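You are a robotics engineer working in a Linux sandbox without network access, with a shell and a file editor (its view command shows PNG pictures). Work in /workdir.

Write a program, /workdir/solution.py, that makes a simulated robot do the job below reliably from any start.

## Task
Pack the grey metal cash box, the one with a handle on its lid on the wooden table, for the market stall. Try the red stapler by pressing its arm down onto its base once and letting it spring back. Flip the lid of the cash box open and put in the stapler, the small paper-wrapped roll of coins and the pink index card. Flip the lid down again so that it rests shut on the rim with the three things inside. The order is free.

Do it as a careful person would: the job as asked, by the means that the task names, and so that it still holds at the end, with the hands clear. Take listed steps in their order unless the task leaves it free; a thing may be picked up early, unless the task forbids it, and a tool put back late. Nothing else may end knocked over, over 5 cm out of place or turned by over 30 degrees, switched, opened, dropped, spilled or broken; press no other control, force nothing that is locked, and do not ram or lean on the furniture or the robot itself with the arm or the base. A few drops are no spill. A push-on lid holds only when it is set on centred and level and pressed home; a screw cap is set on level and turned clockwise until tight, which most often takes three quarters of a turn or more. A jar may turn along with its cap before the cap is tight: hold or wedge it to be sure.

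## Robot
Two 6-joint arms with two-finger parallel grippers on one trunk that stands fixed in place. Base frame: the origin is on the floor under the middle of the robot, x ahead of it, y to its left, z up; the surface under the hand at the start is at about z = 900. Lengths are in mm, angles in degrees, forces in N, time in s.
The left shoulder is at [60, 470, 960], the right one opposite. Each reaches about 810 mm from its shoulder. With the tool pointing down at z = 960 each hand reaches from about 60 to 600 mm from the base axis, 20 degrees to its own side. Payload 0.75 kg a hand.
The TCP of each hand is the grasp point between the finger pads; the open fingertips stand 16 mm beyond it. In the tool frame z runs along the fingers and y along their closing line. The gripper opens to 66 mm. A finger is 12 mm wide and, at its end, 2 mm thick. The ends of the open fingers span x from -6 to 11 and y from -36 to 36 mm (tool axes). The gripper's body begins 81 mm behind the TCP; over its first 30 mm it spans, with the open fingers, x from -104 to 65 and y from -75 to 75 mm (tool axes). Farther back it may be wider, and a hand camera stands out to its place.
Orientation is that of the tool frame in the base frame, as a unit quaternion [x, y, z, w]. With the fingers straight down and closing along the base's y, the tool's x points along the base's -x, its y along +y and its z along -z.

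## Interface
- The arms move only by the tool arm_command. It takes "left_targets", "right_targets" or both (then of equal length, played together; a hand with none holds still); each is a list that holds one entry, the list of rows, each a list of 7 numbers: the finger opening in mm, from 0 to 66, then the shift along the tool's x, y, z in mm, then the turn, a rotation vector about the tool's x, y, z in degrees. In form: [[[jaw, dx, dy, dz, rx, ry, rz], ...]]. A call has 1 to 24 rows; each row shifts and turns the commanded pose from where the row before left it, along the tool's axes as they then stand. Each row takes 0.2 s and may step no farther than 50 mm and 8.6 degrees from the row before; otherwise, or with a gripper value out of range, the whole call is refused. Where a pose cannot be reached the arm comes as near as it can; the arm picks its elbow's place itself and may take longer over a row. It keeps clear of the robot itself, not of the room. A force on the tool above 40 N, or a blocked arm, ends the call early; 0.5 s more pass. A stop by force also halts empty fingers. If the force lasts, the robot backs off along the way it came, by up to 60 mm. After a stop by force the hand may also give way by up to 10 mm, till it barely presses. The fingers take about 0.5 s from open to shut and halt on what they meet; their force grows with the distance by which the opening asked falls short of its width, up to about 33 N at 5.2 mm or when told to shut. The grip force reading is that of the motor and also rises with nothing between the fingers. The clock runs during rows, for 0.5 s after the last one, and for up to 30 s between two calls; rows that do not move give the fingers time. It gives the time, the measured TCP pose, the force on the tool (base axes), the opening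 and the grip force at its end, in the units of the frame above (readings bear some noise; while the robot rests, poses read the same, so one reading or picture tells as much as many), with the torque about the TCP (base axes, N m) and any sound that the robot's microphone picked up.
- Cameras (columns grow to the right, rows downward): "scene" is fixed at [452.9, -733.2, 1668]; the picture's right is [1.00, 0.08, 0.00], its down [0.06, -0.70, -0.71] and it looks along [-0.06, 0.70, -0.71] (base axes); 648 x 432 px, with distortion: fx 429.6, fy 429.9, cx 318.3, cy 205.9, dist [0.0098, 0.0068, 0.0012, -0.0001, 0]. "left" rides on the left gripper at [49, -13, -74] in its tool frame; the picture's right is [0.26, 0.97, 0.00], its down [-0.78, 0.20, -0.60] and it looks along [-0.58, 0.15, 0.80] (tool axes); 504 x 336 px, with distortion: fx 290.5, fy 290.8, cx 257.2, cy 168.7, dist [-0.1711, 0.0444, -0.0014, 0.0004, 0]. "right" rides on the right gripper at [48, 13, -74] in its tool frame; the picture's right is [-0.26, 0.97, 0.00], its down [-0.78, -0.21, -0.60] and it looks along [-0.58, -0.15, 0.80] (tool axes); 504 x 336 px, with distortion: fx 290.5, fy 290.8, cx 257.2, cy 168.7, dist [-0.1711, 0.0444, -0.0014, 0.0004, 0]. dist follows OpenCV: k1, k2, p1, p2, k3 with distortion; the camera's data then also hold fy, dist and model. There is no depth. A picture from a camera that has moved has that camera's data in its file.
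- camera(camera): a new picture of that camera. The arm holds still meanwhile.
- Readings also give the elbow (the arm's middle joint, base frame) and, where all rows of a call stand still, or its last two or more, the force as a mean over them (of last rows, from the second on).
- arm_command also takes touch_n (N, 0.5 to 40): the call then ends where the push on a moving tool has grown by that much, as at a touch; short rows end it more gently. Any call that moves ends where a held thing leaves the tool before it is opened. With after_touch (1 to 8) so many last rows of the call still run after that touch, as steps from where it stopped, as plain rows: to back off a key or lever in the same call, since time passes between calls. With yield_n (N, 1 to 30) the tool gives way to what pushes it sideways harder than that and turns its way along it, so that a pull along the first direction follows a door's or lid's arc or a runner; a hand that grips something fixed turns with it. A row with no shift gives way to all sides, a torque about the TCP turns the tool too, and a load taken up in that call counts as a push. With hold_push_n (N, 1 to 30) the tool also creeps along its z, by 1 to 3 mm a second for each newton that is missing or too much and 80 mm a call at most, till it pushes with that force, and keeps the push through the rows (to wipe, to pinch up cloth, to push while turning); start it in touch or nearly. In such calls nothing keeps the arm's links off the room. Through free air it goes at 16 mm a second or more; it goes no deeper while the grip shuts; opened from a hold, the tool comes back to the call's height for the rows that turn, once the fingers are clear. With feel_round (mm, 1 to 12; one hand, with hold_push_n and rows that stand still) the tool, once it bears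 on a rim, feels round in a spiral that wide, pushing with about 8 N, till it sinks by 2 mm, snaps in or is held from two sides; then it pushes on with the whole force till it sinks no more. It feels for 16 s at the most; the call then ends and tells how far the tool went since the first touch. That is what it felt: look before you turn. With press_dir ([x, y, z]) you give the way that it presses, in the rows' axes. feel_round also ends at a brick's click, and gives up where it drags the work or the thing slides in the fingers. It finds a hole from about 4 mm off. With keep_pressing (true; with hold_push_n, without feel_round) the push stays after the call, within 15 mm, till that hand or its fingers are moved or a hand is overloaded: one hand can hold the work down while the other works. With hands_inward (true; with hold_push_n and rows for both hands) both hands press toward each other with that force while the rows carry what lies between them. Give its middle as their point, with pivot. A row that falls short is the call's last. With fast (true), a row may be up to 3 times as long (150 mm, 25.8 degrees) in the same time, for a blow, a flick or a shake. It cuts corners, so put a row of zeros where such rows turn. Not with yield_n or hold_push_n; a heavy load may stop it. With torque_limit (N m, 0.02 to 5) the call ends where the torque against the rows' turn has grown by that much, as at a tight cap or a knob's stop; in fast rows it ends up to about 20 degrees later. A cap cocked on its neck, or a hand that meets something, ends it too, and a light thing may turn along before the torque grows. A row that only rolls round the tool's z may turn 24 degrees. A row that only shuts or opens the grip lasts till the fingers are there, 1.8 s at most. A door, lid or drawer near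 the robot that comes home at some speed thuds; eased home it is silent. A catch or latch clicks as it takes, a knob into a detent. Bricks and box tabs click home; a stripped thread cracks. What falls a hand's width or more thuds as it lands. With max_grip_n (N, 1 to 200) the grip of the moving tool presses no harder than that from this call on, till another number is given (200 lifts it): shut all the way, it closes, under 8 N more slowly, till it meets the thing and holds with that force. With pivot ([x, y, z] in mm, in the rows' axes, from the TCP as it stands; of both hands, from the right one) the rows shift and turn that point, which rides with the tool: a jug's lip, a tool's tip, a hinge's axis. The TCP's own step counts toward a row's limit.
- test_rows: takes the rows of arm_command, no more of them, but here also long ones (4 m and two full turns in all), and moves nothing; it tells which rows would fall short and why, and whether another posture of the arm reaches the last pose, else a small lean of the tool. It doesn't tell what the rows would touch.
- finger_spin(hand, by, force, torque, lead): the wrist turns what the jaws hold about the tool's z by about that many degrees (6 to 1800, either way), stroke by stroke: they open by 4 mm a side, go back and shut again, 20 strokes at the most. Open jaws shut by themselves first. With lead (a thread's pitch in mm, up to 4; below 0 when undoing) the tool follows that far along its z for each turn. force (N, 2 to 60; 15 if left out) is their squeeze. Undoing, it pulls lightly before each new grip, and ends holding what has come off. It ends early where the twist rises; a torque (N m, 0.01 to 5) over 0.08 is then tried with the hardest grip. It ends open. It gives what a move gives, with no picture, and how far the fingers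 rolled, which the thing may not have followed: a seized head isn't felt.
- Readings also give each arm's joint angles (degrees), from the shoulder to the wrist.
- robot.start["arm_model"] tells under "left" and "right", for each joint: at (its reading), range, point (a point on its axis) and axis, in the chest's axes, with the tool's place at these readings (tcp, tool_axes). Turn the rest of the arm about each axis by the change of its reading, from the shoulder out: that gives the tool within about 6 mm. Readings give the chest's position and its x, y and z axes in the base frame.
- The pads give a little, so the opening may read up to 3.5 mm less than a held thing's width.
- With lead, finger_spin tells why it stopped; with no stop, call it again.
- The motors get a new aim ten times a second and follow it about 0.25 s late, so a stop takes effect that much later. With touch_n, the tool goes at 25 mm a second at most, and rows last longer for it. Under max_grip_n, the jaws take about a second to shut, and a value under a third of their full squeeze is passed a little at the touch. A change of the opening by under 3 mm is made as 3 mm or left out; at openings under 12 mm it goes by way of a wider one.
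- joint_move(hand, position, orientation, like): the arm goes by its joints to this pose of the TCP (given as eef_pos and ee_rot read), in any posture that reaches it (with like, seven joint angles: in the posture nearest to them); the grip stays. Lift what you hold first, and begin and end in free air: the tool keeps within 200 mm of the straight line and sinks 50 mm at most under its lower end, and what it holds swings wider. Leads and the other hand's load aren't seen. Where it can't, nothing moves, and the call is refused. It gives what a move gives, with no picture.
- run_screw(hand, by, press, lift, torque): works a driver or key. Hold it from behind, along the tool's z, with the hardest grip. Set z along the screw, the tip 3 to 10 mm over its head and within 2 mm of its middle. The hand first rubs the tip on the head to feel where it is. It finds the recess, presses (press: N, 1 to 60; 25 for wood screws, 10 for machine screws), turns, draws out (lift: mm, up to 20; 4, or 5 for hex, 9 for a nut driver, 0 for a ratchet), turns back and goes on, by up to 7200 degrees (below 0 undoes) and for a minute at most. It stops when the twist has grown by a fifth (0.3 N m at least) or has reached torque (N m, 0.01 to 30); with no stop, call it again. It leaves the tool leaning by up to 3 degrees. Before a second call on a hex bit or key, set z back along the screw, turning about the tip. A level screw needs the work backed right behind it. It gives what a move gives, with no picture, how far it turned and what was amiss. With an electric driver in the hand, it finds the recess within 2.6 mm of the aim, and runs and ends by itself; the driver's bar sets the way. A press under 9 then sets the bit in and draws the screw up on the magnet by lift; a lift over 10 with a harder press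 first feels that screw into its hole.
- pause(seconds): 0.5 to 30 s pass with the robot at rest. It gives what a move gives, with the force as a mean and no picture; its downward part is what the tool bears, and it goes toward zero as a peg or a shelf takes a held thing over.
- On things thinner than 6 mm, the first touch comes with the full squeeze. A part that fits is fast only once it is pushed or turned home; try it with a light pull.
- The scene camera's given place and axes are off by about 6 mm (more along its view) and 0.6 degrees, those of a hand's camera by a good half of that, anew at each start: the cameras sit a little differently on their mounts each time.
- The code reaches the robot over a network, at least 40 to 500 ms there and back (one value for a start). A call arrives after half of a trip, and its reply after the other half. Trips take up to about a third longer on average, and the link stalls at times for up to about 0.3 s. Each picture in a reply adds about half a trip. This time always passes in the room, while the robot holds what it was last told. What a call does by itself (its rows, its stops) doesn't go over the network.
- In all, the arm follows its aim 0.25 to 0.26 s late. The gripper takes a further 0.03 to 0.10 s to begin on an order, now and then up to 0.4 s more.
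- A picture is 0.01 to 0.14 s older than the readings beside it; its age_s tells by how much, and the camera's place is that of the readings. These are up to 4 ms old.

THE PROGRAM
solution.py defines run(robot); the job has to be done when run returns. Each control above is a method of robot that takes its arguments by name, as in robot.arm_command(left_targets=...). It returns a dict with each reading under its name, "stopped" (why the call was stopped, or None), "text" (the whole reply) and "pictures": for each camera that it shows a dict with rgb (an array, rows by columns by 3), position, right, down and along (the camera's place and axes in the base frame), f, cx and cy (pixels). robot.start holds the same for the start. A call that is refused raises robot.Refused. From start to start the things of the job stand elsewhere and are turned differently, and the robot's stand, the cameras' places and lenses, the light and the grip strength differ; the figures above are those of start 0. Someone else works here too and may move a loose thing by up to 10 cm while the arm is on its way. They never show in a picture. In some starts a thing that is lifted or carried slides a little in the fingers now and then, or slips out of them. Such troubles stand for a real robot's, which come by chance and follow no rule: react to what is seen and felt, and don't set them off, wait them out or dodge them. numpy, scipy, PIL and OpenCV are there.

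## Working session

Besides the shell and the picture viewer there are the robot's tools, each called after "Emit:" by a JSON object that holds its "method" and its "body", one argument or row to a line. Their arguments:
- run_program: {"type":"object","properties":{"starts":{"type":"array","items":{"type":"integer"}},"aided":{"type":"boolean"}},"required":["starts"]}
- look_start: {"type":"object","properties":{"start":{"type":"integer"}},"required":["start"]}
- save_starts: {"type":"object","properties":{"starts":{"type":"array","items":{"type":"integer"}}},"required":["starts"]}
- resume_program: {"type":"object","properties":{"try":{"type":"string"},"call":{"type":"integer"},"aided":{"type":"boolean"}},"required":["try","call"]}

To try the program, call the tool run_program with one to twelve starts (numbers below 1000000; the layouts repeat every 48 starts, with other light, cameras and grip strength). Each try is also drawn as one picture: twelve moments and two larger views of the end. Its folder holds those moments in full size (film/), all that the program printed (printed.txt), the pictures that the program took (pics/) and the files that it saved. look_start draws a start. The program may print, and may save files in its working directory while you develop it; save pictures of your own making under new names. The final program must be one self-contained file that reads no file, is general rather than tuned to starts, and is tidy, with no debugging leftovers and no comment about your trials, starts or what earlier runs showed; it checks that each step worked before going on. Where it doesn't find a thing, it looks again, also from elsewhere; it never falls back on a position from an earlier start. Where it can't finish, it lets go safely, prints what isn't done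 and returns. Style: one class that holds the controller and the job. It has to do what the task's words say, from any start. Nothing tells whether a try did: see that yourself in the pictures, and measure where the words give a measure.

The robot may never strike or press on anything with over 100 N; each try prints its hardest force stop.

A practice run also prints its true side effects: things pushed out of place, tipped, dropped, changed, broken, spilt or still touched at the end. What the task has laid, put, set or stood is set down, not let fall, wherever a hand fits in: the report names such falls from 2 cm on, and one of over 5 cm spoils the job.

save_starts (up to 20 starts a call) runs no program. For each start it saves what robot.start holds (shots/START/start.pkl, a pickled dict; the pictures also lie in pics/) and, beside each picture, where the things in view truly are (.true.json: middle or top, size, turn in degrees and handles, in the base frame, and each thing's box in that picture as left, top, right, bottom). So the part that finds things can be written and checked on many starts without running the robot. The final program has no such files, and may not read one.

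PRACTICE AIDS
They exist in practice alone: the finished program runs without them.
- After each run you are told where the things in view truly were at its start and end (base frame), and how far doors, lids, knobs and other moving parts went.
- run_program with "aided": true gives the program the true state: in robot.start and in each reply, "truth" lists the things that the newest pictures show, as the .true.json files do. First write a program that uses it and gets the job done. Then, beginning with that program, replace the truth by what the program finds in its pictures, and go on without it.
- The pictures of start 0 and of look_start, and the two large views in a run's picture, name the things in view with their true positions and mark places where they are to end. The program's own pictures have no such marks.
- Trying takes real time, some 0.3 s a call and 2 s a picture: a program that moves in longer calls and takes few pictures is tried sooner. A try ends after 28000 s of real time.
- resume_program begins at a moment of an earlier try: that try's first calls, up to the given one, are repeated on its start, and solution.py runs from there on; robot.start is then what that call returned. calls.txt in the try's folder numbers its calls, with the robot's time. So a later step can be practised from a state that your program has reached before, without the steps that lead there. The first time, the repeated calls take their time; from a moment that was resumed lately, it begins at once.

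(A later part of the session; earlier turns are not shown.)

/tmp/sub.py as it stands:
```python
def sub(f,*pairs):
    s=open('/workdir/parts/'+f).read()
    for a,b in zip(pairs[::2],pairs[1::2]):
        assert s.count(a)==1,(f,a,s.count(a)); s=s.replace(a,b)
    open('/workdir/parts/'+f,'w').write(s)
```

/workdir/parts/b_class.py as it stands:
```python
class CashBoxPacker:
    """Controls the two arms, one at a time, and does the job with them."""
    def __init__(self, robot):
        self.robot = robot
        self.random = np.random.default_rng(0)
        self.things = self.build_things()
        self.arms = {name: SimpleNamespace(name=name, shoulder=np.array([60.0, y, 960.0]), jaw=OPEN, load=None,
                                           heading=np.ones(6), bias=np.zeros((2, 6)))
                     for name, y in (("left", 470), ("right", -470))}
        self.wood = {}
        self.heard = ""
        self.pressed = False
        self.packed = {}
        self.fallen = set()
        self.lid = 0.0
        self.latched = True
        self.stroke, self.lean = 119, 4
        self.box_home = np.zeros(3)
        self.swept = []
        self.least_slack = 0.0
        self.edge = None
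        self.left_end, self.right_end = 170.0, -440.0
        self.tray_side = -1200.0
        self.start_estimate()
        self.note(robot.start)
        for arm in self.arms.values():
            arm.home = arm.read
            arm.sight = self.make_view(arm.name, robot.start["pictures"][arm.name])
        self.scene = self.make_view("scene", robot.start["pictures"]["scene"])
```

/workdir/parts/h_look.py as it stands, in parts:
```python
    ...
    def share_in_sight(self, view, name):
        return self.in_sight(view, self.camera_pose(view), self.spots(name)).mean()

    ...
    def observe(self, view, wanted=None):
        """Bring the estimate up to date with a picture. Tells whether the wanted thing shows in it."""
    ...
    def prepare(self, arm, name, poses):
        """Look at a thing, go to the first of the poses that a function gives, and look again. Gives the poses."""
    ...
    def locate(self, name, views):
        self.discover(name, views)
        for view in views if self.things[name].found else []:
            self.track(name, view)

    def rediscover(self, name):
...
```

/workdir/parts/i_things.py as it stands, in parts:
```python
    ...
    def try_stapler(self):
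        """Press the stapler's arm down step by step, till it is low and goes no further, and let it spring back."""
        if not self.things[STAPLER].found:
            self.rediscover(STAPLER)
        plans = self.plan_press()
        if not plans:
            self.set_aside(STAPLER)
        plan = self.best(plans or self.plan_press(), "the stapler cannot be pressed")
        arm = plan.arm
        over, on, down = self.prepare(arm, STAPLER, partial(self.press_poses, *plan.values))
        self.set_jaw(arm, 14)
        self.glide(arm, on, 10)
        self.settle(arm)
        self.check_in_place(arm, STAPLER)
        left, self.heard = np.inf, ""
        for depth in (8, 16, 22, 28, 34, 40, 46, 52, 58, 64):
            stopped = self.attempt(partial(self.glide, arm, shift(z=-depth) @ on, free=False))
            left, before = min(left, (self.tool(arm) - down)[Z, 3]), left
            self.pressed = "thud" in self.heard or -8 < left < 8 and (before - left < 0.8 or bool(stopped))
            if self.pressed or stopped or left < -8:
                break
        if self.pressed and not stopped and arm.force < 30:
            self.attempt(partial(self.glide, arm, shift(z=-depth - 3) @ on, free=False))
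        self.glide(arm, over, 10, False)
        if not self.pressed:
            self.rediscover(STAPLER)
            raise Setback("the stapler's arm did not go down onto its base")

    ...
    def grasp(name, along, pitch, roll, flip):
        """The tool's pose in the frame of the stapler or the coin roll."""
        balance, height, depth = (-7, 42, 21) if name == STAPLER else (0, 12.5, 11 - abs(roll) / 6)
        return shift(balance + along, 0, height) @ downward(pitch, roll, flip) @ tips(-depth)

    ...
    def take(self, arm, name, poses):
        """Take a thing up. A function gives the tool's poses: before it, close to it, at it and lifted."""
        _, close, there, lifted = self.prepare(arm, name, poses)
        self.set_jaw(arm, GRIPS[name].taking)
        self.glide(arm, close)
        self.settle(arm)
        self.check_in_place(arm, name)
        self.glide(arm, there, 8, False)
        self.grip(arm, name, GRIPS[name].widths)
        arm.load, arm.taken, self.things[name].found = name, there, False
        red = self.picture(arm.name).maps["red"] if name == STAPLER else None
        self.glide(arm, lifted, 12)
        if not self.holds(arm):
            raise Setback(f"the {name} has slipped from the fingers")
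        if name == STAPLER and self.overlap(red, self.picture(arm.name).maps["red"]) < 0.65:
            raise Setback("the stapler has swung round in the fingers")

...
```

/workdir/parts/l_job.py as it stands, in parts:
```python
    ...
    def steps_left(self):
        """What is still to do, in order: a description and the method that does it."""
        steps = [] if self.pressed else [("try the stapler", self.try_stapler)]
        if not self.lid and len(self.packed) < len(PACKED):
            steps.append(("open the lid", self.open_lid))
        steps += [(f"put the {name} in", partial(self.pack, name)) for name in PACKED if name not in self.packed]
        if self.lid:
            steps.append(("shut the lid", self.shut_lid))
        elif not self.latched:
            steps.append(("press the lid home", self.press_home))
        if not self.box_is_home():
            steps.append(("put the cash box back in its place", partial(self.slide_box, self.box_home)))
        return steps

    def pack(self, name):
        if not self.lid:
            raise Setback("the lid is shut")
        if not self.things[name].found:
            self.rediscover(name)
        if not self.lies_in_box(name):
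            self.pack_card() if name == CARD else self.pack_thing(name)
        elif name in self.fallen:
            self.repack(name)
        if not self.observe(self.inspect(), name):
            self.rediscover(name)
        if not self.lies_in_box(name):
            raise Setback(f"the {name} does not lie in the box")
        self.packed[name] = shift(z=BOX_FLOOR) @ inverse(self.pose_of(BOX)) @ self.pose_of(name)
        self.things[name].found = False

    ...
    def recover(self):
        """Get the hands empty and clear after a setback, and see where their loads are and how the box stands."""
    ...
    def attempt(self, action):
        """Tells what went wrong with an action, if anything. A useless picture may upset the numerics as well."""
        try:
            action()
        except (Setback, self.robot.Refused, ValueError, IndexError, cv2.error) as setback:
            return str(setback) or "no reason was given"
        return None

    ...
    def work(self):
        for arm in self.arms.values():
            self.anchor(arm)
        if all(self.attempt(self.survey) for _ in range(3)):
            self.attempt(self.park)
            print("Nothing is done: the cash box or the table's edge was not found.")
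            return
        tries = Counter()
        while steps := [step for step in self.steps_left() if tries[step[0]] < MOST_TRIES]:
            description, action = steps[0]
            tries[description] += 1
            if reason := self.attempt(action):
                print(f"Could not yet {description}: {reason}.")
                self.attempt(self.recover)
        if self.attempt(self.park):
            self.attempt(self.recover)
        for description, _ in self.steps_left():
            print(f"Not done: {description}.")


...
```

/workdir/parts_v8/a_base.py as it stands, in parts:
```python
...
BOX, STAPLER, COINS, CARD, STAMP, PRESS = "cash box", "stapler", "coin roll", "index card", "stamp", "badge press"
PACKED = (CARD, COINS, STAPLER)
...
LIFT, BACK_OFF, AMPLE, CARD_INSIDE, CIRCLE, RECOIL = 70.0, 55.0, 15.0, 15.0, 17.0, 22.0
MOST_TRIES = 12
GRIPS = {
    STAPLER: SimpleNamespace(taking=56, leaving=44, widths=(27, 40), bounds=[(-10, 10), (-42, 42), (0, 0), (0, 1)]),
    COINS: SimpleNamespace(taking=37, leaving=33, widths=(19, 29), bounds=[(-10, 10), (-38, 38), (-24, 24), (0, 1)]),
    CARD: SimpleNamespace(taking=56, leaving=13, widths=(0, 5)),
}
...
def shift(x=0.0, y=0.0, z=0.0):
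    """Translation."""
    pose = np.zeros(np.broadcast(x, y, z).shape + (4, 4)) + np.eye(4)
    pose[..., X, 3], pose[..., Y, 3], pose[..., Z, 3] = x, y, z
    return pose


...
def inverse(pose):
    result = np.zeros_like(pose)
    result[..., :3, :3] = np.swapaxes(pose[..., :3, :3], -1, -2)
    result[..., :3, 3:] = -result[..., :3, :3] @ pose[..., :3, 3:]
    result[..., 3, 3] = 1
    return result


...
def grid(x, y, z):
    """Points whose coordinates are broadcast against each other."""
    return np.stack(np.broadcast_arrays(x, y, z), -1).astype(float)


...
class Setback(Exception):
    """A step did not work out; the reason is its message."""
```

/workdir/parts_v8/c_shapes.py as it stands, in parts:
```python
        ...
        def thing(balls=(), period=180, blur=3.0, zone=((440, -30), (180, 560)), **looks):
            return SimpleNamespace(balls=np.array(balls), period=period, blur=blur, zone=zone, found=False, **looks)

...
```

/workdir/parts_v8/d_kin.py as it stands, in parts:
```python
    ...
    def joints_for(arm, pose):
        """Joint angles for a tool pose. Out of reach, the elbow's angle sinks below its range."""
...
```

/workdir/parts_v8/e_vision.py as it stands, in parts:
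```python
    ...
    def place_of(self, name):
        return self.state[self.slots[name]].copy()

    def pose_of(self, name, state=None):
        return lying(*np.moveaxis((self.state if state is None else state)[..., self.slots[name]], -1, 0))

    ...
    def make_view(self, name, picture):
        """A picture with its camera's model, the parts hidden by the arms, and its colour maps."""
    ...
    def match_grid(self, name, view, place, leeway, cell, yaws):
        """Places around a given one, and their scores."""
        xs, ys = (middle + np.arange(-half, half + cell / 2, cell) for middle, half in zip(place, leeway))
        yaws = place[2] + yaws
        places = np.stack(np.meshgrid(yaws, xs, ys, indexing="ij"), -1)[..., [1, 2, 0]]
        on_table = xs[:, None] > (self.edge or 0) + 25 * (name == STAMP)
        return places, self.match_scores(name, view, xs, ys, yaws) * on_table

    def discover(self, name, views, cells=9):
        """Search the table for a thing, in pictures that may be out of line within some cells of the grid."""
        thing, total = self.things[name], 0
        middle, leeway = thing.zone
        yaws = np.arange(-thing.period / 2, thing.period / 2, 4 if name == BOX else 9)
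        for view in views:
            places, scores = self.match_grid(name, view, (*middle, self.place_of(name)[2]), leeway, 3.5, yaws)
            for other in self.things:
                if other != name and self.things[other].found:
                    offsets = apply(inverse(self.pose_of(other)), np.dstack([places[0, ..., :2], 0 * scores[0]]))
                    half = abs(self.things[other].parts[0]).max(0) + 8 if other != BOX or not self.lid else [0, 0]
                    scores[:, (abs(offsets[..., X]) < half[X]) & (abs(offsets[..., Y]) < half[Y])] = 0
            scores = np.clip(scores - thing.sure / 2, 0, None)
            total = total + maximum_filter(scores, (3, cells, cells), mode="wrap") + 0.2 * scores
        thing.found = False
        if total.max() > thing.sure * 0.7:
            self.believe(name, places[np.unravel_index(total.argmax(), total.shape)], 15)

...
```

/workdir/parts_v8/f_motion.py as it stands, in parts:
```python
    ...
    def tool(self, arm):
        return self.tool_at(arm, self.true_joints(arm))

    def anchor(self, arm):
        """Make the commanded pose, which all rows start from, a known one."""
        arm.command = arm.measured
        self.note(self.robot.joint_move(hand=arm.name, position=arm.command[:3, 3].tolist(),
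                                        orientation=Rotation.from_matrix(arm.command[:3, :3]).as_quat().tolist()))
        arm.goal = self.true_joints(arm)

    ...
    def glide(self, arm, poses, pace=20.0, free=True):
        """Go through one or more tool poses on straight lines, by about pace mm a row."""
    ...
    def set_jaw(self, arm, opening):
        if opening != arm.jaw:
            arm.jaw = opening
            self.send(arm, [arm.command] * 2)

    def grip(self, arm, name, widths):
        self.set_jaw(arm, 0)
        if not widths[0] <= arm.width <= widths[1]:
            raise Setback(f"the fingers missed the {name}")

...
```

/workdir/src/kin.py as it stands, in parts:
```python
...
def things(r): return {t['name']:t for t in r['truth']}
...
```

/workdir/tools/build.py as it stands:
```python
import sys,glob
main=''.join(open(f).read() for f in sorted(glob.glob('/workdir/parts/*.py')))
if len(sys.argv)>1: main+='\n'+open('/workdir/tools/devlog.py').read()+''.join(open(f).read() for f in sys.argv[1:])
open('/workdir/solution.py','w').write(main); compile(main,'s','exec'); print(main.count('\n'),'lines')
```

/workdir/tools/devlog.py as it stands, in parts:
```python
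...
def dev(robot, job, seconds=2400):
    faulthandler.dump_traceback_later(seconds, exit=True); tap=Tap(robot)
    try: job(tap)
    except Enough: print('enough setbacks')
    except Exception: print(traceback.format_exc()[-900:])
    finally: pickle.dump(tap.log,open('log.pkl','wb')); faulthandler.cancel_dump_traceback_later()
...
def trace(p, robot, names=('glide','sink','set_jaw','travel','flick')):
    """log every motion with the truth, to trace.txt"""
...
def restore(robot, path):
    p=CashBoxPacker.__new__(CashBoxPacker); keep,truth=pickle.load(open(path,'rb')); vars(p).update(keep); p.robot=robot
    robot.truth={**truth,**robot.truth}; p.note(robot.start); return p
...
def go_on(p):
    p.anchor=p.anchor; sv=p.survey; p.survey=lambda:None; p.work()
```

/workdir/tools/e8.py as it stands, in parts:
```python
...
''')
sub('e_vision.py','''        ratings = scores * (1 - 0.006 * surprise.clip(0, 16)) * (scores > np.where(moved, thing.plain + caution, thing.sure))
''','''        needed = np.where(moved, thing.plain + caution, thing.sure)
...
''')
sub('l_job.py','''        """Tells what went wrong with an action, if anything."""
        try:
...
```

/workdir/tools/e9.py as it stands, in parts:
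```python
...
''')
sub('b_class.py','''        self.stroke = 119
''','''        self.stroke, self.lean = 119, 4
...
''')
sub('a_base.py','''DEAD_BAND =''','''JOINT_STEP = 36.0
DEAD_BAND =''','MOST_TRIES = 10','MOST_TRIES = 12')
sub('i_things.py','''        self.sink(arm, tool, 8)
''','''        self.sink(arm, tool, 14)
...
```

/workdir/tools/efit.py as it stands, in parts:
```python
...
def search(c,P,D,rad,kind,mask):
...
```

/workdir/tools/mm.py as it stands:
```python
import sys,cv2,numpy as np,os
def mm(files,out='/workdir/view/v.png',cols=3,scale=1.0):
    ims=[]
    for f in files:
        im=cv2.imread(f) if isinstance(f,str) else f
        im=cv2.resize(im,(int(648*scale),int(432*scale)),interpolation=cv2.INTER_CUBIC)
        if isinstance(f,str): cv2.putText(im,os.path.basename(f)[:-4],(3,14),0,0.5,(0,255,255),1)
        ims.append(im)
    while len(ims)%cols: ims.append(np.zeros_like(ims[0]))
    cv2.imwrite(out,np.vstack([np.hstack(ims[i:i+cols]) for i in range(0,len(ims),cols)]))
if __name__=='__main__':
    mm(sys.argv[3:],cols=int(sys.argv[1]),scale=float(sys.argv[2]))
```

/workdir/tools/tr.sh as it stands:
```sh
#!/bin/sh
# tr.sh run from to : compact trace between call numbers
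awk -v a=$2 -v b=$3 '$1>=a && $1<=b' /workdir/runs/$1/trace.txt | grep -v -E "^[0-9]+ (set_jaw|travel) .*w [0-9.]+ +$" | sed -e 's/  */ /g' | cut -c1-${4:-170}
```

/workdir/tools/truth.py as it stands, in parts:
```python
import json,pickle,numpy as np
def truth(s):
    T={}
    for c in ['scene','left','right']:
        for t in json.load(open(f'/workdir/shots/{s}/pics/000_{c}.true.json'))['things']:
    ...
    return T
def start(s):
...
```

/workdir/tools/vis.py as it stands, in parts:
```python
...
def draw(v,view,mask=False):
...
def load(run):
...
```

Emit:
{"method": "run_program", "body": {
  "starts": [114,119,111,116,108],
  "aided": true
}}

```text
start 114: the program ran to its end; ended at 806 s after 415 calls; force stops 0; side effects: none; picture: runs/050_start114/film.png
truly, at the start (base frame, mm): stapler arm middle [346.0, 273.0, 941.0], turned to -0.0 degrees (shut 0.0, open 9.0); cash box lid middle [441.0, 65.0, 976.0], turned to -0.0 degrees (shut 0.0, open 105.0); stapler middle [345.0, 272.0, 916.0], turned 39.0 degrees; cash box middle [439.0, 65.0, 926.0], turned 91.0 degrees; coin roll middle [422.0, -157.0, 912.0], turned 136.0 degrees; index card middle [355.0, 416.0, 901.0], turned -171.0 degrees; postal scale tare button middle [334.0, -615.0, 919.0], slid to -0.0 (shut 0.0, open 2.0); postal scale middle [420.0, -560.0, 909.0], turned -90.0 degrees; rubber stamp middle [350.0, -212.0, 939.0], turned 90.0 degrees; microwave door middle [6.0, -658.0, 1001.0], turned to 0.0 degrees (shut 0.0, open 100.0); outgoing parcel middle [450.0, -800.0, 934.0], turned 90.0 degrees
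truly, at the end (base frame, mm): cash box lid middle [435.0, 59.0, 976.0], turned to -0.0 degrees (shut 0.0, open 105.0); cash box middle [433.0, 59.0, 926.0], turned 90.0 degrees; postal scale tare button middle [334.0, -615.0, 919.0], slid to -0.0 (shut 0.0, open 2.0); postal scale middle [420.0, -560.0, 909.0], turned -90.0 degrees; rubber stamp middle [350.0, -212.0, 939.0], turned 90.0 degrees; microwave door middle [6.0, -658.0, 1001.0], turned to 0.0 degrees (shut 0.0, open 100.0); outgoing parcel middle [450.0, -800.0, 934.0], turned 90.0 degrees
truly, parts that move: stapler arm turns from 0 (shut) to 9 (open) degrees: -0 at the start, -0 to 9 on the way, -0 at the end; cash box lid turns from 0 (shut) to 105 (open) degrees: -0 at the start, -0 to 105 on the way, -0 at the end; postal scale tare button slides from 0 (shut) to 2 (open) mm: -0 at the start, -0 to -0 on the way, -0 at the end; microwave door turns from 0 (shut) to 100 (open) degrees: 0 at the start, 0 to 0 on the way, 0 at the end; badge press hand lever turns from 0 (shut) to 85 (open) degrees: -0 at the start, -0 to -0 on the way, -0 at the end; badge press ram slides from 0 (shut) to 75 (open) mm: -0 at the start, -0 to -0 on the way, -0 at the end; safe two key slides from 0 (shut) to 2 (open) mm: -0 at the start, -0 to -0 on the way, -0 at the end; safe three key slides from 0 (shut) to 2 (open) mm: -0 at the start, -0 to -0 on the way, -0 at the end
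Could not yet put the coin roll in: the stapler was in the way of the coin roll.
Could not yet put the coin roll in: stopped in row 8 (left hand): the held thing left the tool; the commanded pose is now the measured one.
calls 416 t 805 cpu 80

start 119: the program ran to its end; ended at 518 s after 289 calls; force stops 0; side effects: none; picture: runs/050_start119/film.png
truly, at the start (base frame, mm): stapler arm middle [361.0, -134.0, 941.0], turned to -0.0 degrees (shut 0.0, open 9.0); cash box lid middle [603.0, -230.0, 976.0], turned to -0.0 degrees (shut 0.0, open 105.0); stapler middle [360.0, -134.0, 916.0], turned -20.0 degrees; cash box middle [603.0, -232.0, 926.0], turned 175.0 degrees; coin roll middle [383.0, -332.0, 912.0], turned 73.0 degrees; index card middle [379.0, 188.0, 901.0], turned -91.0 degrees; rubber stamp middle [350.0, -480.0, 939.0], turned 90.0 degrees
truly, at the end (base frame, mm): cash box lid middle [606.0, -238.0, 976.0], turned to -0.0 degrees (shut 0.0, open 105.0); cash box middle [606.0, -240.0, 926.0], turned 174.0 degrees; index card middle [584.0, -264.0, 905.0], turned 166.0 degrees; rubber stamp middle [350.0, -480.0, 939.0], turned 90.0 degrees
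truly, parts that move: stapler arm turns from 0 (shut) to 9 (open) degrees: -0 at the start, -0 to 9 on the way, -0 at the end; cash box lid turns from 0 (shut) to 105 (open) degrees: -0 at the start, -0 to 105 on the way, -0 at the end; badge press ram slides from 0 (shut) to 75 (open) mm: -0 at the start, -0 to -0 on the way, 0 at the end; badge press hand lever turns from 0 (shut) to 85 (open) degrees: -0 at the start, -0 to -0 on the way, -0 at the end; binding punch punch lever turns from 0 (shut) to 70 (open) degrees: -0 at the start, -0 to -0 on the way, -0 at the end; safe one key slides from 0 (shut) to 2 (open) mm: -0 at the start, -0 to -0 on the way, -0 at the end; postal scale tare button slides from 0 (shut) to 2 (open) mm: -0 at the start, -0 to -0 on the way, -0 at the end
calls 290 t 518 cpu 39

start 111: the program ran to its end; ended at 523 s after 316 calls; force stops 0; side effects: none; picture: runs/050_start111/film.png
truly, at the start (base frame, mm): stapler arm middle [408.0, 57.0, 941.0], turned to -0.0 degrees (shut 0.0, open 9.0); cash box lid middle [497.0, -247.0, 976.0], turned to -0.0 degrees (shut 0.0, open 105.0); stapler middle [409.0, 58.0, 916.0], turned -154.0 degrees; cash box middle [499.0, -247.0, 926.0], turned -88.0 degrees; coin roll middle [357.0, -110.0, 912.0], turned -44.0 degrees; index card middle [353.0, 213.0, 901.0], turned 164.0 degrees; rubber stamp middle [350.0, -384.0, 939.0], turned 90.0 degrees
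truly, at the end (base frame, mm): stapler arm middle [519.0, -279.0, 947.0], turned to -0.0 degrees (shut 0.0, open 9.0); cash box lid middle [490.0, -249.0, 976.0], turned to -0.0 degrees (shut 0.0, open 105.0); stapler middle [519.0, -277.0, 922.0], turned -109.0 degrees; cash box middle [493.0, -249.0, 926.0], turned -85.0 degrees; coin roll middle [478.0, -190.0, 919.0], turned 14.0 degrees; index card middle [516.0, -213.0, 905.0], turned 99.0 degrees; rubber stamp middle [350.0, -384.0, 939.0], turned 90.0 degrees
truly, parts that move: stapler arm turns from 0 (shut) to 9 (open) degrees: -0 at the start, -0 to 9 on the way, -0 at the end; cash box lid turns from 0 (shut) to 105 (open) degrees: -0 at the start, -0 to 102.6 on the way, -0 at the end; badge press ram slides from 0 (shut) to 75 (open) mm: -0 at the start, -0 to -0 on the way, 0 at the end; badge press hand lever turns from 0 (shut) to 85 (open) degrees: -0 at the start, -0 to -0 on the way, -0 at the end; binding punch punch lever turns from 0 (shut) to 70 (open) degrees: -0 at the start, -0 to -0 on the way, -0 at the end
Could not yet open the lid: the lid did not come up.
Could not yet open the lid: the lid did not come up.
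Could not yet open the lid: the lid fell shut again.
calls 317 t 523 cpu 56

start 116: the program ran to its end; ended at 483 s after 281 calls; force stops 1, the hardest at 43 N; side effects: none; picture: runs/050_start116/film.png
truly, at the start (base frame, mm): stapler arm middle [387.0, 203.0, 941.0], turned to -0.0 degrees (shut 0.0, open 9.0); cash box lid middle [501.0, -77.0, 976.0], turned to -0.0 degrees (shut 0.0, open 105.0); stapler middle [386.0, 203.0, 916.0], turned -10.0 degrees; cash box middle [503.0, -76.0, 926.0], turned -62.0 degrees; coin roll middle [321.0, -112.0, 912.0], turned 48.0 degrees; index card middle [355.0, 314.0, 901.0], turned 157.0 degrees; rubber stamp middle [350.0, -274.0, 939.0], turned 90.0 degrees; postal scale middle [420.0, -610.0, 909.0], turned -90.0 degrees; postal scale tare button middle [334.0, -665.0, 919.0], slid to -0.0 (shut 0.0, open 2.0); microwave door middle [6.0, -708.0, 1001.0], turned to 0.0 degrees (shut 0.0, open 100.0)
truly, at the end (base frame, mm): cash box lid middle [491.0, -77.0, 976.0], turned to -0.0 degrees (shut 0.0, open 105.0); cash box middle [493.0, -76.0, 926.0], turned -63.0 degrees; postal scale middle [420.0, -610.0, 909.0], turned -90.0 degrees; postal scale tare button middle [334.0, -665.0, 919.0], slid to -0.0 (shut 0.0, open 2.0); rubber stamp middle [350.0, -274.0, 939.0], turned 90.0 degrees; microwave door middle [6.0, -708.0, 1001.0], turned to 0.0 degrees (shut 0.0, open 100.0)
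truly, parts that move: stapler arm turns from 0 (shut) to 9 (open) degrees: -0 at the start, -0 to 8.4 on the way, -0 at the end; cash box lid turns from 0 (shut) to 105 (open) degrees: -0 at the start, -0 to 105 on the way, -0 at the end; postal scale tare button slides from 0 (shut) to 2 (open) mm: -0 at the start, -0 to -0 on the way, -0 at the end; microwave door turns from 0 (shut) to 100 (open) degrees: 0 at the start, 0 to 0 on the way, 0 at the end; badge press ram slides from 0 (shut) to 75 (open) mm: -0 at the start, -0 to -0 on the way, -0 at the end; badge press hand lever turns from 0 (shut) to 85 (open) degrees: -0 at the start, -0 to -0 on the way, -0 at the end; safe one key slides from 0 (shut) to 2 (open) mm: -0 at the start, -0 to -0 on the way, -0 at the end; safe two key slides from 0 (shut) to 2 (open) mm: -0 at the start, -0 to -0 on the way, -0 at the end
Could not yet put the coin roll in: stopped in row 8 (right hand): the held thing left the tool; the commanded pose is now the measured one.
calls 282 t 483 cpu 48

start 108: the program ran to its end; ended at 629 s after 395 calls; force stops 0; side effects: none; picture: runs/050_start108/film.png
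truly, at the start (base frame, mm): stapler arm middle [351.0, 100.0, 941.0], turned to -0.0 degrees (shut 0.0, open 9.0); cash box lid middle [494.0, -119.0, 976.0], turned to -0.0 degrees (shut 0.0, open 105.0); stapler middle [352.0, 99.0, 916.0], turned 132.0 degrees; cash box middle [492.0, -119.0, 926.0], turned 90.0 degrees; coin roll middle [357.0, -175.0, 912.0], turned 151.0 degrees; index card middle [383.0, 277.0, 901.0], turned -164.0 degrees; rubber stamp middle [350.0, -380.0, 939.0], turned 90.0 degrees; postal scale middle [420.0, -710.0, 909.0], turned -90.0 degrees; postal scale tare button middle [334.0, -765.0, 919.0], slid to -0.0 (shut 0.0, open 2.0); badge press ram middle [705.0, -310.0, 1046.0], slid to -0.0 (shut 0.0, open 75.0)
truly, at the end (base frame, mm): cash box lid middle [492.0, -122.0, 976.0], turned to -0.0 degrees (shut 0.0, open 105.0); cash box middle [490.0, -122.0, 926.0], turned 91.0 degrees; index card middle [506.0, -129.0, 905.0], turned -91.0 degrees; rubber stamp middle [350.0, -380.0, 939.0], turned 90.0 degrees; postal scale middle [420.0, -710.0, 909.0], turned -90.0 degrees; postal scale tare button middle [334.0, -765.0, 919.0], slid to -0.0 (shut 0.0, open 2.0)
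truly, parts that move: stapler arm turns from 0 (shut) to 9 (open) degrees: -0 at the start, -0 to 9 on the way, -0 at the end; cash box lid turns from 0 (shut) to 105 (open) degrees: -0 at the start, -0 to 105 on the way, -0 at the end; postal scale tare button slides from 0 (shut) to 2 (open) mm: -0 at the start, -0 to -0 on the way, -0 at the end; badge press ram slides from 0 (shut) to 75 (open) mm: -0 at the start, -0 to -0 on the way, -0 at the end; binding punch punch lever turns from 0 (shut) to 70 (open) degrees: -0 at the start, -0 to -0 on the way, -0 at the end; badge press hand lever turns from 0 (shut) to 85 (open) degrees: -0 at the start, -0 to -0 on the way, -0 at the end; safe three key slides from 0 (shut) to 2 (open) mm: -0 at the start, -0 to -0 on the way, -0 at the end; safe two key slides from 0 (shut) to 2 (open) mm: -0 at the start, -0 to -0 on the way, -0 at the end
Could not yet open the lid: the lid fell shut again.
calls 396 t 628 cpu 66
```

```bash
cd /workdir/tools; grep -n "try_stapler" ../runs/050_start116/trace.txt; sh tr.sh 050_start116 20 50 | head -40; cat > t_press.py <<'E'
from vis import *
import os,re
for run in sorted(r for r in os.listdir('/workdir/runs') if r[:3] in sys.argv[1].split(',')):
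    L=open(f'/workdir/runs/{run}/trace.txt').read().split('\n'); on=False; s=''; a=0
    for l in L:
        if '>> try_stapler' in l: on=True; s=''
        elif '>>' in l and on: on=False
        m=re.match(r'(\d+) +glide (\w) \[([^\]]*)\] e \[([^\]]*)\] F \[([^\]]*)\] el(\d+)',l)
        if on and m:
            k=re.search(r'arm(-?[\d.]+)',l); a=float(k[1]) if k else a
            F=np.array(m[5].split(),float)
            if a>6.5: s+=' %.1f:F%.0f(z%.0f)e%s%s'%(a,np.linalg.norm(F),F[2],m[4].split()[2],' thud' if 'thud' in l else ' click' if 'click' in l else '')+(' STOP' if 'stopped' in l else '')
            el=m[6]
    if s and max(map(float,re.findall(r'F(\d+)',s)))>31: print(run[:3],run[9:],'el',el,s)
E
python3 t_press.py 039,040,041,042,044,045,047,050
```

```text
14:14 >> try_stapler t=22 cpu=6 real=35
20 see l stapler True cash[-1.6 3.4 1.1] stap[-2.8 1.1 0.1] lid 0.0
22 glide l [336 214 977] e [ 1 1 -1] F [ 1 -2 7] el99 w 13.9 
25 see l None False cash[-1.8 3.4 1.1] lid 0.0
26 glide l [335 212 971] e [0 0 1] F [ 5 -4 12] el100 w 13.9 arm0.4 
27 glide l [334 212 966] e [-1 0 4] F [ 2 -2 17] el101 w 14.2 arm2.9 
28 glide l [333 213 962] e [-2 0 6] F [ 0 0 21] el102 w 14.2 arm5.0 
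29 glide l [332 213 958] e [-3 0 8] F [-3 0 23] el103 w 14.2 arm7.1 
30 glide l [332 213 956] e [-3 0 12] F [-5 3 26] el103 w 14.2 arm8.4 
31 glide l [332 213 960] e [0 0 0] F [-5 5 8] el103 w 14.2 arm5.8 thud stopped in row 3 (left hand): the force on the tool passed i
32 glide l [ 335 213 1005] e [ 0 0 -1] F [-1 -1 -9] el95 w 13.9 arm-0.0 
32 >> open_lid t=56 cpu=7 real=78
32 >> slide_box [457. -65. 97.] t=56 cpu=15 real=86
36 see l cash box True cash[-1.1 1.7 0.7] lid 0.0
41 see l None False cash[-1.2 1.6 0.5] lid 0.0
42 likeness 0.9755616 true lid -0.0
46 glide l [493 -59 998] e [0 0 2] F [ 3 -4 7] el57 w 26.1 cash[503,-76,927,-62,0] 
47 sink l [494 -59 998] e [0 0 5] F [ 2 -3 9] el57 w 26.1 
49 glide l [456 -31 998] e [ 7 5 -3] F [ 22 -19 -2] el75 w 7.8 cash[466,-50,927,-61,0] 
039 15 el 60  7.7:F25(z22)e15 8.1:F23(z23)e20 9.0:F30(z30)e24 thud 9.0:F34(z34)e30
039 17 el 88  6.6:F24(z23)e11 8.5:F26(z25)e13 9.0:F37(z37)e18 thud
039 22 el 70  6.9:F22(z20)e10 8.2:F26(z24)e13 9.0:F30(z28)e17 thud 9.0:F37(z36)e23
039 25 el 60  7.3:F21(z21)e15 8.5:F25(z24)e19 9.0:F30(z30)e23 thud 9.0:F34(z34)e29 9.0:F39(z39)e35
039 39 el 77  7.0:F23(z23)e9 8.6:F25(z25)e12 thud 9.0:F34(z33)e17
039 44 el 63  6.8:F24(z24)e9 8.2:F24(z24)e13 9.0:F30(z30)e17 thud 9.0:F36(z36)e23
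039 9 el 65  7.0:F23(z22)e8 7.6:F24(z23)e13 8.9:F26(z26)e16 thud 9.0:F33(z33)e22
040 50 el 90  7.1:F26(z25)e9 8.7:F28(z26)e12 thud 9.0:F34(z33)e15
040 54 el 60  7.4:F23(z22)e17 8.7:F24(z24)e20 thud 9.0:F32(z31)e22
040 56 el 63  6.8:F23(z23)e14 7.7:F25(z25)e19 9.0:F30(z30)e22 thud 9.0:F32(z32)e25
041 68 el 92  7.0:F24(z24)e9 8.3:F27(z25)e13 9.0:F38(z38)e17 thud
041 71 el 80  8.0:F22(z22)e13 9.0:F30(z30)e16 thud 9.0:F34(z34)e19
041 76 el 65  8.3:F25(z25)e12 9.0:F31(z31)e17 thud 9.0:F34(z34)e20
041 80 el 89  7.1:F24(z24)e9 8.7:F26(z26)e12 thud 9.0:F33(z33)e15
042 86 el 81  8.1:F25(z25)e9 9.0:F30(z30)e13 thud 9.0:F34(z34)e16
042 88 el 78  7.5:F26(z26)e10 9.0:F29(z29)e14 thud 9.0:F32(z32)e17
042 89 el 93  7.2:F23(z22)e9 9.0:F29(z27)e11 thud 9.0:F38(z37)e14
042 90 el 100  7.8:F26(z25)e8 9.0:F36(z35)e12 thud
042 94 el 82  6.9:F23(z23)e9 8.3:F25(z23)e13 9.0:F36(z35)e17 thud 9.0:F39(z39)e20
042 95 el 66  8.0:F25(z25)e14 9.0:F30(z30)e18 thud 9.0:F32(z32)e21
044 106 el 63  7.2:F23(z23)e14 8.0:F24(z24)e18 9.0:F30(z30)e22 thud 9.0:F32(z32)e25
044 107 el 65  8.6:F26(z26)e13 9.0:F32(z32)e18
045 155 el 66  7.7:F24(z24)e15 9.0:F29(z29)e18 thud 9.0:F32(z32)e21
047 22 el 82  7.7:F24(z24)e15 9.0:F34(z33)e18 thud
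047 32 el 89  6.9:F24(z24)e8 8.9:F27(z27)e10 thud 9.0:F32(z32)e13
047 38 el 81  7.3:F24(z24)e10 9.0:F27(z27)e13 thud 9.0:F32(z32)e16
050 114 el 103  8.8:F29(z28)e12 thud 9.0:F39(z39)e15
050 119 el 80  7.9:F25(z25)e14 9.0:F32(z32)e18 thud
```

```bash
cd /workdir/tools; python3 - <<'E'
from sub import sub
sub('i_things.py','''        left, self.heard = np.inf, ""
        for depth in (8, 16, 22, 28, 34, 40, 46, 52, 58, 64):
            stopped = self.attempt(partial(self.glide, arm, shift(z=-depth) @ on, free=False))
            left, before = min(left, (self.tool(arm) - down)[Z, 3]), left
            self.pressed = "thud" in self.heard or -8 < left < 8 and (before - left < 0.8 or bool(stopped))
            if self.pressed or stopped or left < -8:
                break
''','''        depth, left, stopped, self.heard = 2, np.inf, None, ""
        while depth < 62 and left > -8 and not (self.pressed or stopped):
            stiffness = (arm.force + 0.1) / max((self.tool(arm) - on)[Z, 3] + depth, 8)
            step = np.clip((PRESS_FORCE - arm.force) / stiffness, 2, 6)
            depth += step
            stopped = self.attempt(partial(self.glide, arm, shift(z=-depth) @ on, free=False))
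            left, before = min(left, (self.tool(arm) - down)[Z, 3]), left
            self.pressed = "thud" in self.heard or -8 < left < 8 and (before - left < step / 8 or bool(stopped))
''')
sub('a_base.py','''MOST_TRIES = 12
''','''PRESS_FORCE, MOST_TRIES = 34.0, 12
''')
E
grep -B3 -A3 "flick" ../runs/050_start111/trace.txt ../runs/050_start108/trace.txt -h | sed -e 's/  */ /g' | grep -v seam | cut -c1-170; for r in 050_start114 050_start116; do echo "== $r"; n=$(grep -n "left the tool" ../runs/$r/trace.txt | head -1 | cut -d: -f1); sed -n "$((n-4)),$((n))p" ../runs/$r/trace.txt | sed -e 's/  */ /g' | cut -c1-200; done
```

```text
47 glide r [ 396 -222 958] e [0 3 0] F [ -7 -10 2] el129 w 66.0 
50 glide r [ 415 -224 958] e [0 0 0] F [ -9 -10 2] el128 w 66.0 
52 flick r [ 433 -218 1034] e [0 0 0] F [-1 4 6] el120 w 66.0 cash[501,-246,926,-88,0] 
53 glide r [ 603 -214 1147] e [-1 1 -1] F [-15 -9 -6] el74 w 66.0 
54 glide r [ 555 -220 1173] e [ 0 -3 1] F [16 11 6] el81 w 66.0 
54 >> inspect t=97 cpu=13 real=135
--
72 glide r [ 400 -223 957] e [ 1 -1 -1] F [ -8 -10 3] el122 w 66.0 
76 glide r [ 418 -223 957] e [ 0 -2 -2] F [ -8 -10 3] el120 w 66.0 
78 flick r [ 439 -212 1027] e [0 0 0] F [0 4 6] el111 w 66.0 cash[508,-243,927,-90,0] 
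79 glide r [ 609 -217 1144] e [ 0 -1 -4] F [-17 -12 -9] el69 w 66.0 
80 glide r [ 562 -218 1174] e [ 0 0 -1] F [17 12 7] el75 w 66.0 
80 >> inspect t=142 cpu=20 real=200
--
98 glide r [ 407 -216 959] e [0 0 1] F [-6 -7 4] el120 w 66.0 
99 glide r [ 426 -214 958] e [ 0 1 -1] F [-10 -11 2] el118 w 66.0 
101 flick r [ 450 -206 1033] e [0 0 0] F [-6 4 5] el109 w 66.0 cash[528,-241,927,-94,0] lid14.4 
102 glide r [ 607 -220 1160] e [-1 -3 13] F [-14 -8 1] el81 w 65.0 cash[532,-241,927,-94,0] lid87.0 
103 glide r [ 556 -217 1156] e [ 1 0 -6] F [16 12 4] el90 w 66.0 lid69.5 
103 >> inspect t=184 cpu=28 real=267
--
119 glide r [ 433 -208 958] e [ 1 -1 -1] F [-10 -9 2] el120 w 66.0 
123 glide r [ 449 -211 958] e [-1 -2 -1] F [-10 -9 3] el118 w 66.0 
125 flick r [ 465 -203 1035] e [0 0 0] F [-5 3 4] el110 w 66.0 cash[541,-239,927,-97,0] lid15.2 
126 glide r [ 626 -224 1144] e [-1 -3 -2] F [-17 -8 -4] el81 w 66.0 cash[553,-241,927,-98,0] lid84.4 
127 glide r [ 572 -219 1148] e [ 0 -1 -3] F [16 12 2] el92 w 66.0 cash[553,-241,926,-98,0] lid102.6 
127 >> inspect t=228 cpu=35 real=334
--
163 glide r [ 480 -224 958] e [ 0 -1 0] F [ 2 -1 5] el81 w 65.8 
164 glide r [ 472 -205 962] e [1 0 4] F [20 2 -5] el82 w 65.8 
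166 flick r [ 470 -188 1039] e [0 0 0] F [16 2 1] el76 w 65.8 cash[456,-123,927,26,0] click 
166 << SETBACK open_lid the lid fell shut again
166 >> recover t=257 cpu=35 real=467
166 set_jaw r [ 470 -188 1039] e [0 0 0] F [16 2 1] el76 w 65.8 click 
--
179 glide r [ 483 -220 959] e [0 1 0] F [4 0 5] el80 w 65.8 
180 glide r [ 473 -204 957] e [ 0 0 -1] F [20 2 -6] el82 w 65.8 
182 flick r [ 473 -192 1034] e [0 0 0] F [16 -4 0] el77 w 66.0 cash[453,-114,927,25,0] lid14.5 
183 glide r [ 396 -44 1145] e [ 0 0 -1] F [-11 -9 -3] el67 w 65.8 cash[448,-108,927,24,0] lid104.7 
184 glide r [ 419 -95 1153] e [-1 -2 0] F [12 7 -2] el67 w 65.8 lid105.0 
184 >> inspect t=287 cpu=41 real=527
== 050_start114
293 glide l [328 351 944] e [0 2 0] F [ 0 -1 7] el128 w 36.8 
297 see l coin roll True coin[ 0.9 -0.7 0.9] cash[ 2.5 -1.4 0.1] lid 105.0
298 glide l [331 347 919] e [-1 0 0] F [ 1 -1 9] el130 w 36.8 
299 set_jaw l [331 348 918] e [-1 1 0] F [-2 -2 9] el130 w 24.8 coin[329,349,914,7,6] 
300 glide l [332 348 989] e [0 0 0] F [0 2 1] el121 w 0.0 coin[331,351,912,5,0] stopped in row 8 (left hand): the held thing left the tool; 
== 050_start116
151 glide r [ 319 -114 941] e [ 0 1 -2] F [ 1 -2 5] el100 w 37.1 
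153 see r None False cash[1.4 2.2 0.9] lid 105.0
154 glide r [ 323 -111 919] e [ 1 -2 1] F [ 2 2 13] el101 w 36.8 
155 set_jaw r [ 324 -112 919] e [ 2 -2 1] F [-2 -3 9] el101 w 26.1 coin[323,-114,913,48,0] 
156 glide r [ 323 -111 987] e [0 0 0] F [-1 -4 -2] el93 w 0.0 coin[328,-117,912,50,0] stopped in row 8 (right hand): the held thing left the tool;
```

```bash
cd /workdir/tools; ls ../runs/050_start114/*.pkl | tr '\n' ' '; cat ../runs/048_start114/pics/125_left.json; cat > t_114.py <<'E'
from vis import *
import json
def state(path):
    p=CashBoxPacker.__new__(CashBoxPacker); keep,T=pickle.load(open(path,'rb')); vars(p).update(keep); return p,T
def view_of(p,f,jaw=66):
    hand=f.split('_')[-1]; j=json.load(open(f+'.json')); j['rgb']=cv2.imread(f+'.png')[...,::-1]
    j.setdefault('f',j.get('fx'))
    cam=shift(*j['position']); cam[:3,:3]=Rotation.from_matrix(np.column_stack([j['right'],j['down'],j['along']])).as_matrix()
    for a in p.arms.values(): a.read=a.home
    arm=p.arms[hand]; arm.read=p.joints_for(arm,cam@inverse(arm.sight.mount)); arm.width=jaw
    return p.make_view(hand,j)
if __name__=='__main__':
    p,T=state(sorted(glob.glob('/workdir/runs/050_start114/state_*'),key=lambda s:int(s.split('_')[-1][:-4]))[1])
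    D='/workdir/runs/048_start114/pics/'; v=view_of(p,D+'120_right'); p.locate(COINS,[v]); print(p.place_of(COINS),p.place_of(STAMP)); ims=[]
    for f,jaw in(('120_right',66),('125_left',66),('127_left',66),('133_left',37),('142_left',66),('146_left',66)):
        v=view_of(p,D+f,jaw); pl,sc=p.match_grid(COINS,v,p.place_of(COINS),(129,129),3,np.linspace(-90,90,31)); b=np.unravel_index(sc.argmax(),sc.shape)
        print(f,p.observe(v,COINS if p.share_in_sight(v,COINS)>0.8 else None),p.place_of(COINS),'best',pl[b],sc.max().round(2)); ims.append(draw(p,v))
        if f[:3] in('120','125'): ims.append(cv2.cvtColor((255*v.maps['orange']).astype(np.uint8),cv2.COLOR_GRAY2BGR))
    mm(ims,cols=4,scale=0.7)
E
OMP_NUM_THREADS=1 python3 t_114.py
```

```text
../runs/050_start114/log.pkl ../runs/050_start114/state_106.pkl ../runs/050_start114/state_183.pkl ../runs/050_start114/state_251.pkl ../runs/050_start114/state_286.pkl ../runs/050_start114/state_309.pkl ../runs/050_start114/state_32.pkl ../runs/050_start114/state_335.pkl ../runs/050_start114/state_366.pkl ../runs/050_start114/state_388.pkl ../runs/050_start114/state_46.pkl {"position": [287.2, 7.4, 1044.8], "right": [0.8867, -0.2251, 0.404], "down": [-0.4624, -0.4317, 0.7745], "along": [0.0, -0.8734, -0.4868], "f": 290.5, "cx": 257.2, "cy": 168.7, "fy": 290.8, "dist": [-0.1711, 0.0444, -0.0014, 0.0004, 0], "model": "radial", "age_s": 0.022}[ 316.6 -124.   -95.6] [ 350. -218.  -81.]
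120_right True [ 316.4 -124.   -95.8] best [ 316.6 -124.   -95.6] 0.8
125_left True [ 313.9 -121.9  -95.8] best [ 310.4 -121.   -95.8] 0.62
127_left True [ 327.  -127.7  -93.8] best [ 331.9 -124.9  -83.8] 0.5
133_left True [ 331.1 -128.   -89.4] best [ 336.  -127.7  -81.8] 0.45
142_left False [ 331.1 -127.6  -89.4] best [334.1 -71.  -95.4] 0.73
146_left True [ 332.3 -127.5  -88.4] best [ 328.1 -127.6  -95.4] 0.53
```

View /workdir/view/v.png

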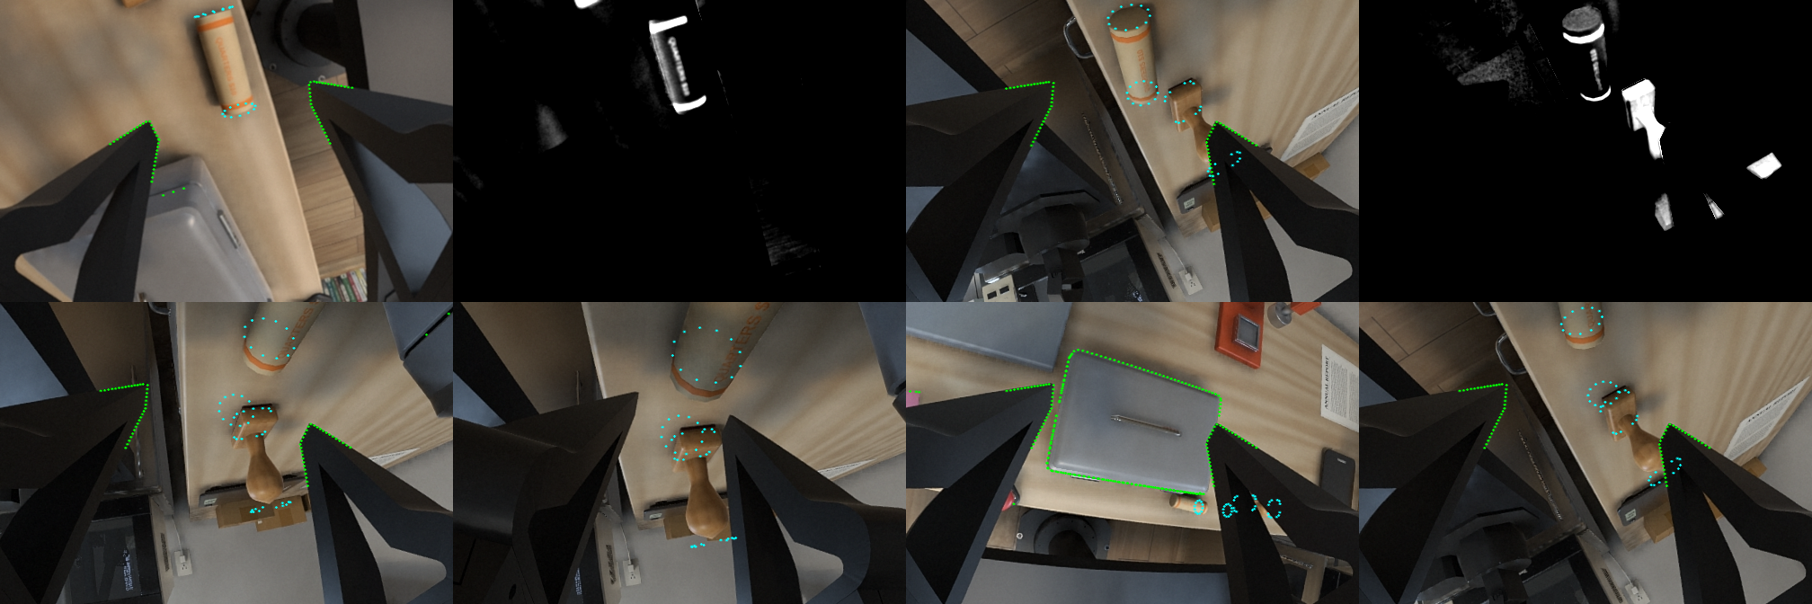

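```bash
cd /workdir/tools; python3 - <<'E'
from sub import sub
sub('i_things.py','''        _, close, there, lifted = self.prepare(arm, name, poses)
''','''        before, close, there, lifted = self.prepare(arm, name, poses)
''','''        self.grip(arm, name, GRIPS[name].widths)
        arm.load,''','''        if reason := self.attempt(partial(self.grip, arm, name, GRIPS[name].widths)):
            self.set_jaw(arm, GRIPS[name].taking)
            self.glide(arm, before, free=False)
            self.rediscover(name)
            raise Setback(reason)
        arm.load,''')
sub('e_vision.py','''        middle, leeway = thing.zone
''','''        middle, leeway = np.add(thing.zone, (40 if self.lid and name in PACKED else 0, 0))
''','''"""Search the table for a thing, in pictures that may be out of line within some cells of the grid."""''','''"""Search the table and the open box for a thing, in pictures that may be out of line by some grid cells."""''')
sub('b_class.py','''        self.pressed = False
''','''        self.tries = Counter()
        self.pressed = False
''')
sub('l_job.py','''        if not self.lid and len(self.packed) < len(PACKED):
            steps.append(("open the lid", self.open_lid))
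        steps += [(f"put the {name} in", partial(self.pack, name)) for name in PACKED if name not in self.packed]
''','''        packing = [(f"put the {name} in", partial(self.pack, name)) for name in PACKED if name not in self.packed]
        if not self.lid and self.worth_trying(packing):
            steps.append(("open the lid", self.open_lid))
        steps += packing
''','''    def pack(self, name):
''','''    def worth_trying(self, steps):
        return [step for step in steps if self.tries[step[0]] < MOST_TRIES]

    def pack(self, name):
''','''        tries = Counter()
        while steps := [step for step in self.steps_left() if tries[step[0]] < MOST_TRIES]:
            description, action = steps[0]
            tries[description] += 1
''','''        while steps := self.worth_trying(self.steps_left()):
            description, action = steps[0]
            self.tries[description] += 1
''')
E
cat ../exp/drop.py; grep -n ">> pack\|>> shut" ../runs/050_start1{19,11,08}/trace.txt
```

```text
def run(robot):
    def job(robot):
        t=time.process_time(); p=CashBoxPacker(robot); trace(p,robot)
        rng=np.random.default_rng(int(robot.start['pictures']['scene']['rgb'].sum()))
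        due=set(DROPS); drive=p.drive
        def dropping(arm,path,free=True):
            if arm.load in due and len(path)>4 and sys._getframe(1).f_code.co_name=='travel':
                due.remove(arm.load); k=max(1,int(rng.uniform(0,0.85)*len(path)))
                drive(arm,path[:k],False); arm.jaw=arm.width+10; p.send(arm,[arm.command]*3); arm.jaw=0; p.send(arm,[arm.command]*2)
                T={t['name']:t for t in robot.camera(camera='scene')['truth']}.get(arm.load)
                print('DROP',arm.load,'call',len(robot.log),'width',arm.width,T and (np.round(T['centre']),T.get('tilt')))
                raise Setback('injected')
            drive(arm,path,free)
        sv=p.survey
        def survey():
            sv(); d=p.place_of(STAPLER)-p.place_of(BOX)
            if abs(d[0])<80 and d[1]<200:
                due.clear(); print('CROWD'); p.slide_box(p.place_of(BOX)+[0,d[1]-128,0],p.plan_slide(p.place_of(BOX)+[0,d[1]-128,0],(STAPLER,)))
        p.survey=survey
        p.drive=dropping; p.work()
        print('calls',len(robot.log),'t',int(robot.last['time']),'cpu',int(time.process_time()-t))
    dev(robot,job,3000)
import sys
DROPS=[STAPLER,CARD,COINS]
../runs/050_start119/trace.txt:97:107 >> pack index card t=188 cpu=20 real=322
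../runs/050_start119/trace.txt:161:179 >> pack coin roll t=312 cpu=28 real=540
../runs/050_start119/trace.txt:190:207 >> pack stapler t=366 cpu=33 real=637
../runs/050_start119/trace.txt:221:236 >> shut_lid t=412 cpu=36 real=723
../runs/050_start111/trace.txt:132:130 >> pack index card t=232 cpu=36 real=340
../runs/050_start111/trace.txt:195:201 >> pack coin roll t=344 cpu=44 real=511
../runs/050_start111/trace.txt:224:229 >> pack stapler t=384 cpu=49 real=576
../runs/050_start111/trace.txt:254:262 >> shut_lid t=434 cpu=53 real=667
../runs/050_start108/trace.txt:171:187 >> pack index card t=291 cpu=42 real=535
../runs/050_start108/trace.txt:250:281 >> pack coin roll t=441 cpu=53 real=804
../runs/050_start108/trace.txt:280:316 >> pack stapler t=494 cpu=57 real=900
../runs/050_start108/trace.txt:311:348 >> shut_lid t=543 cpu=62 real=992
```

```bash
cd /workdir; n=$(ls runs/048_start119/pics | grep png | grep -v "^000" | grep -n "212_right" | cut -d: -f1); c=$(grep camera runs/048_start119/calls.txt | sed -n "${n}p" | cut -d' ' -f1); sed -n "$((c-2)),$((c+12))p" runs/048_start119/calls.txt
cat > exp/r119.py <<'E'
def run(robot):
    def job(robot):
        p=restore(robot,'/workdir/runs/050_start119/state_179.pkl'); p.tries=Counter(); trace(p,robot)
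        print(robot.start.get('stopped'),p.arms['right'].width)
        for arm in p.arms.values(): p.anchor(arm)
        arm=p.arms['right']; arm.load=COINS; arm.grip=inverse(p.grasp(COINS,0,-9,-3,0)); arm.taken=p.pose_of(COINS)@inverse(arm.grip); p.things[COINS].found=False
        p.recover(); go_on(p)
    dev(robot,job,3000)
E
python3 tools/build.py exp/r119.py
```

```text
179 320.4 s arm_command
180 322.0 s arm_command
181 322.3 s camera
182 324.5 s arm_command
183 325.9 s arm_command
184 328.3 s arm_command
185 332.4 s arm_command
186 333.8 s arm_command
187 335.2 s arm_command
188 336.8 s arm_command
189 338.2 s arm_command
190 339.9 s arm_command
191 340.1 s camera
192 345.7 s arm_command
193 345.9 s camera
2164 lines
```

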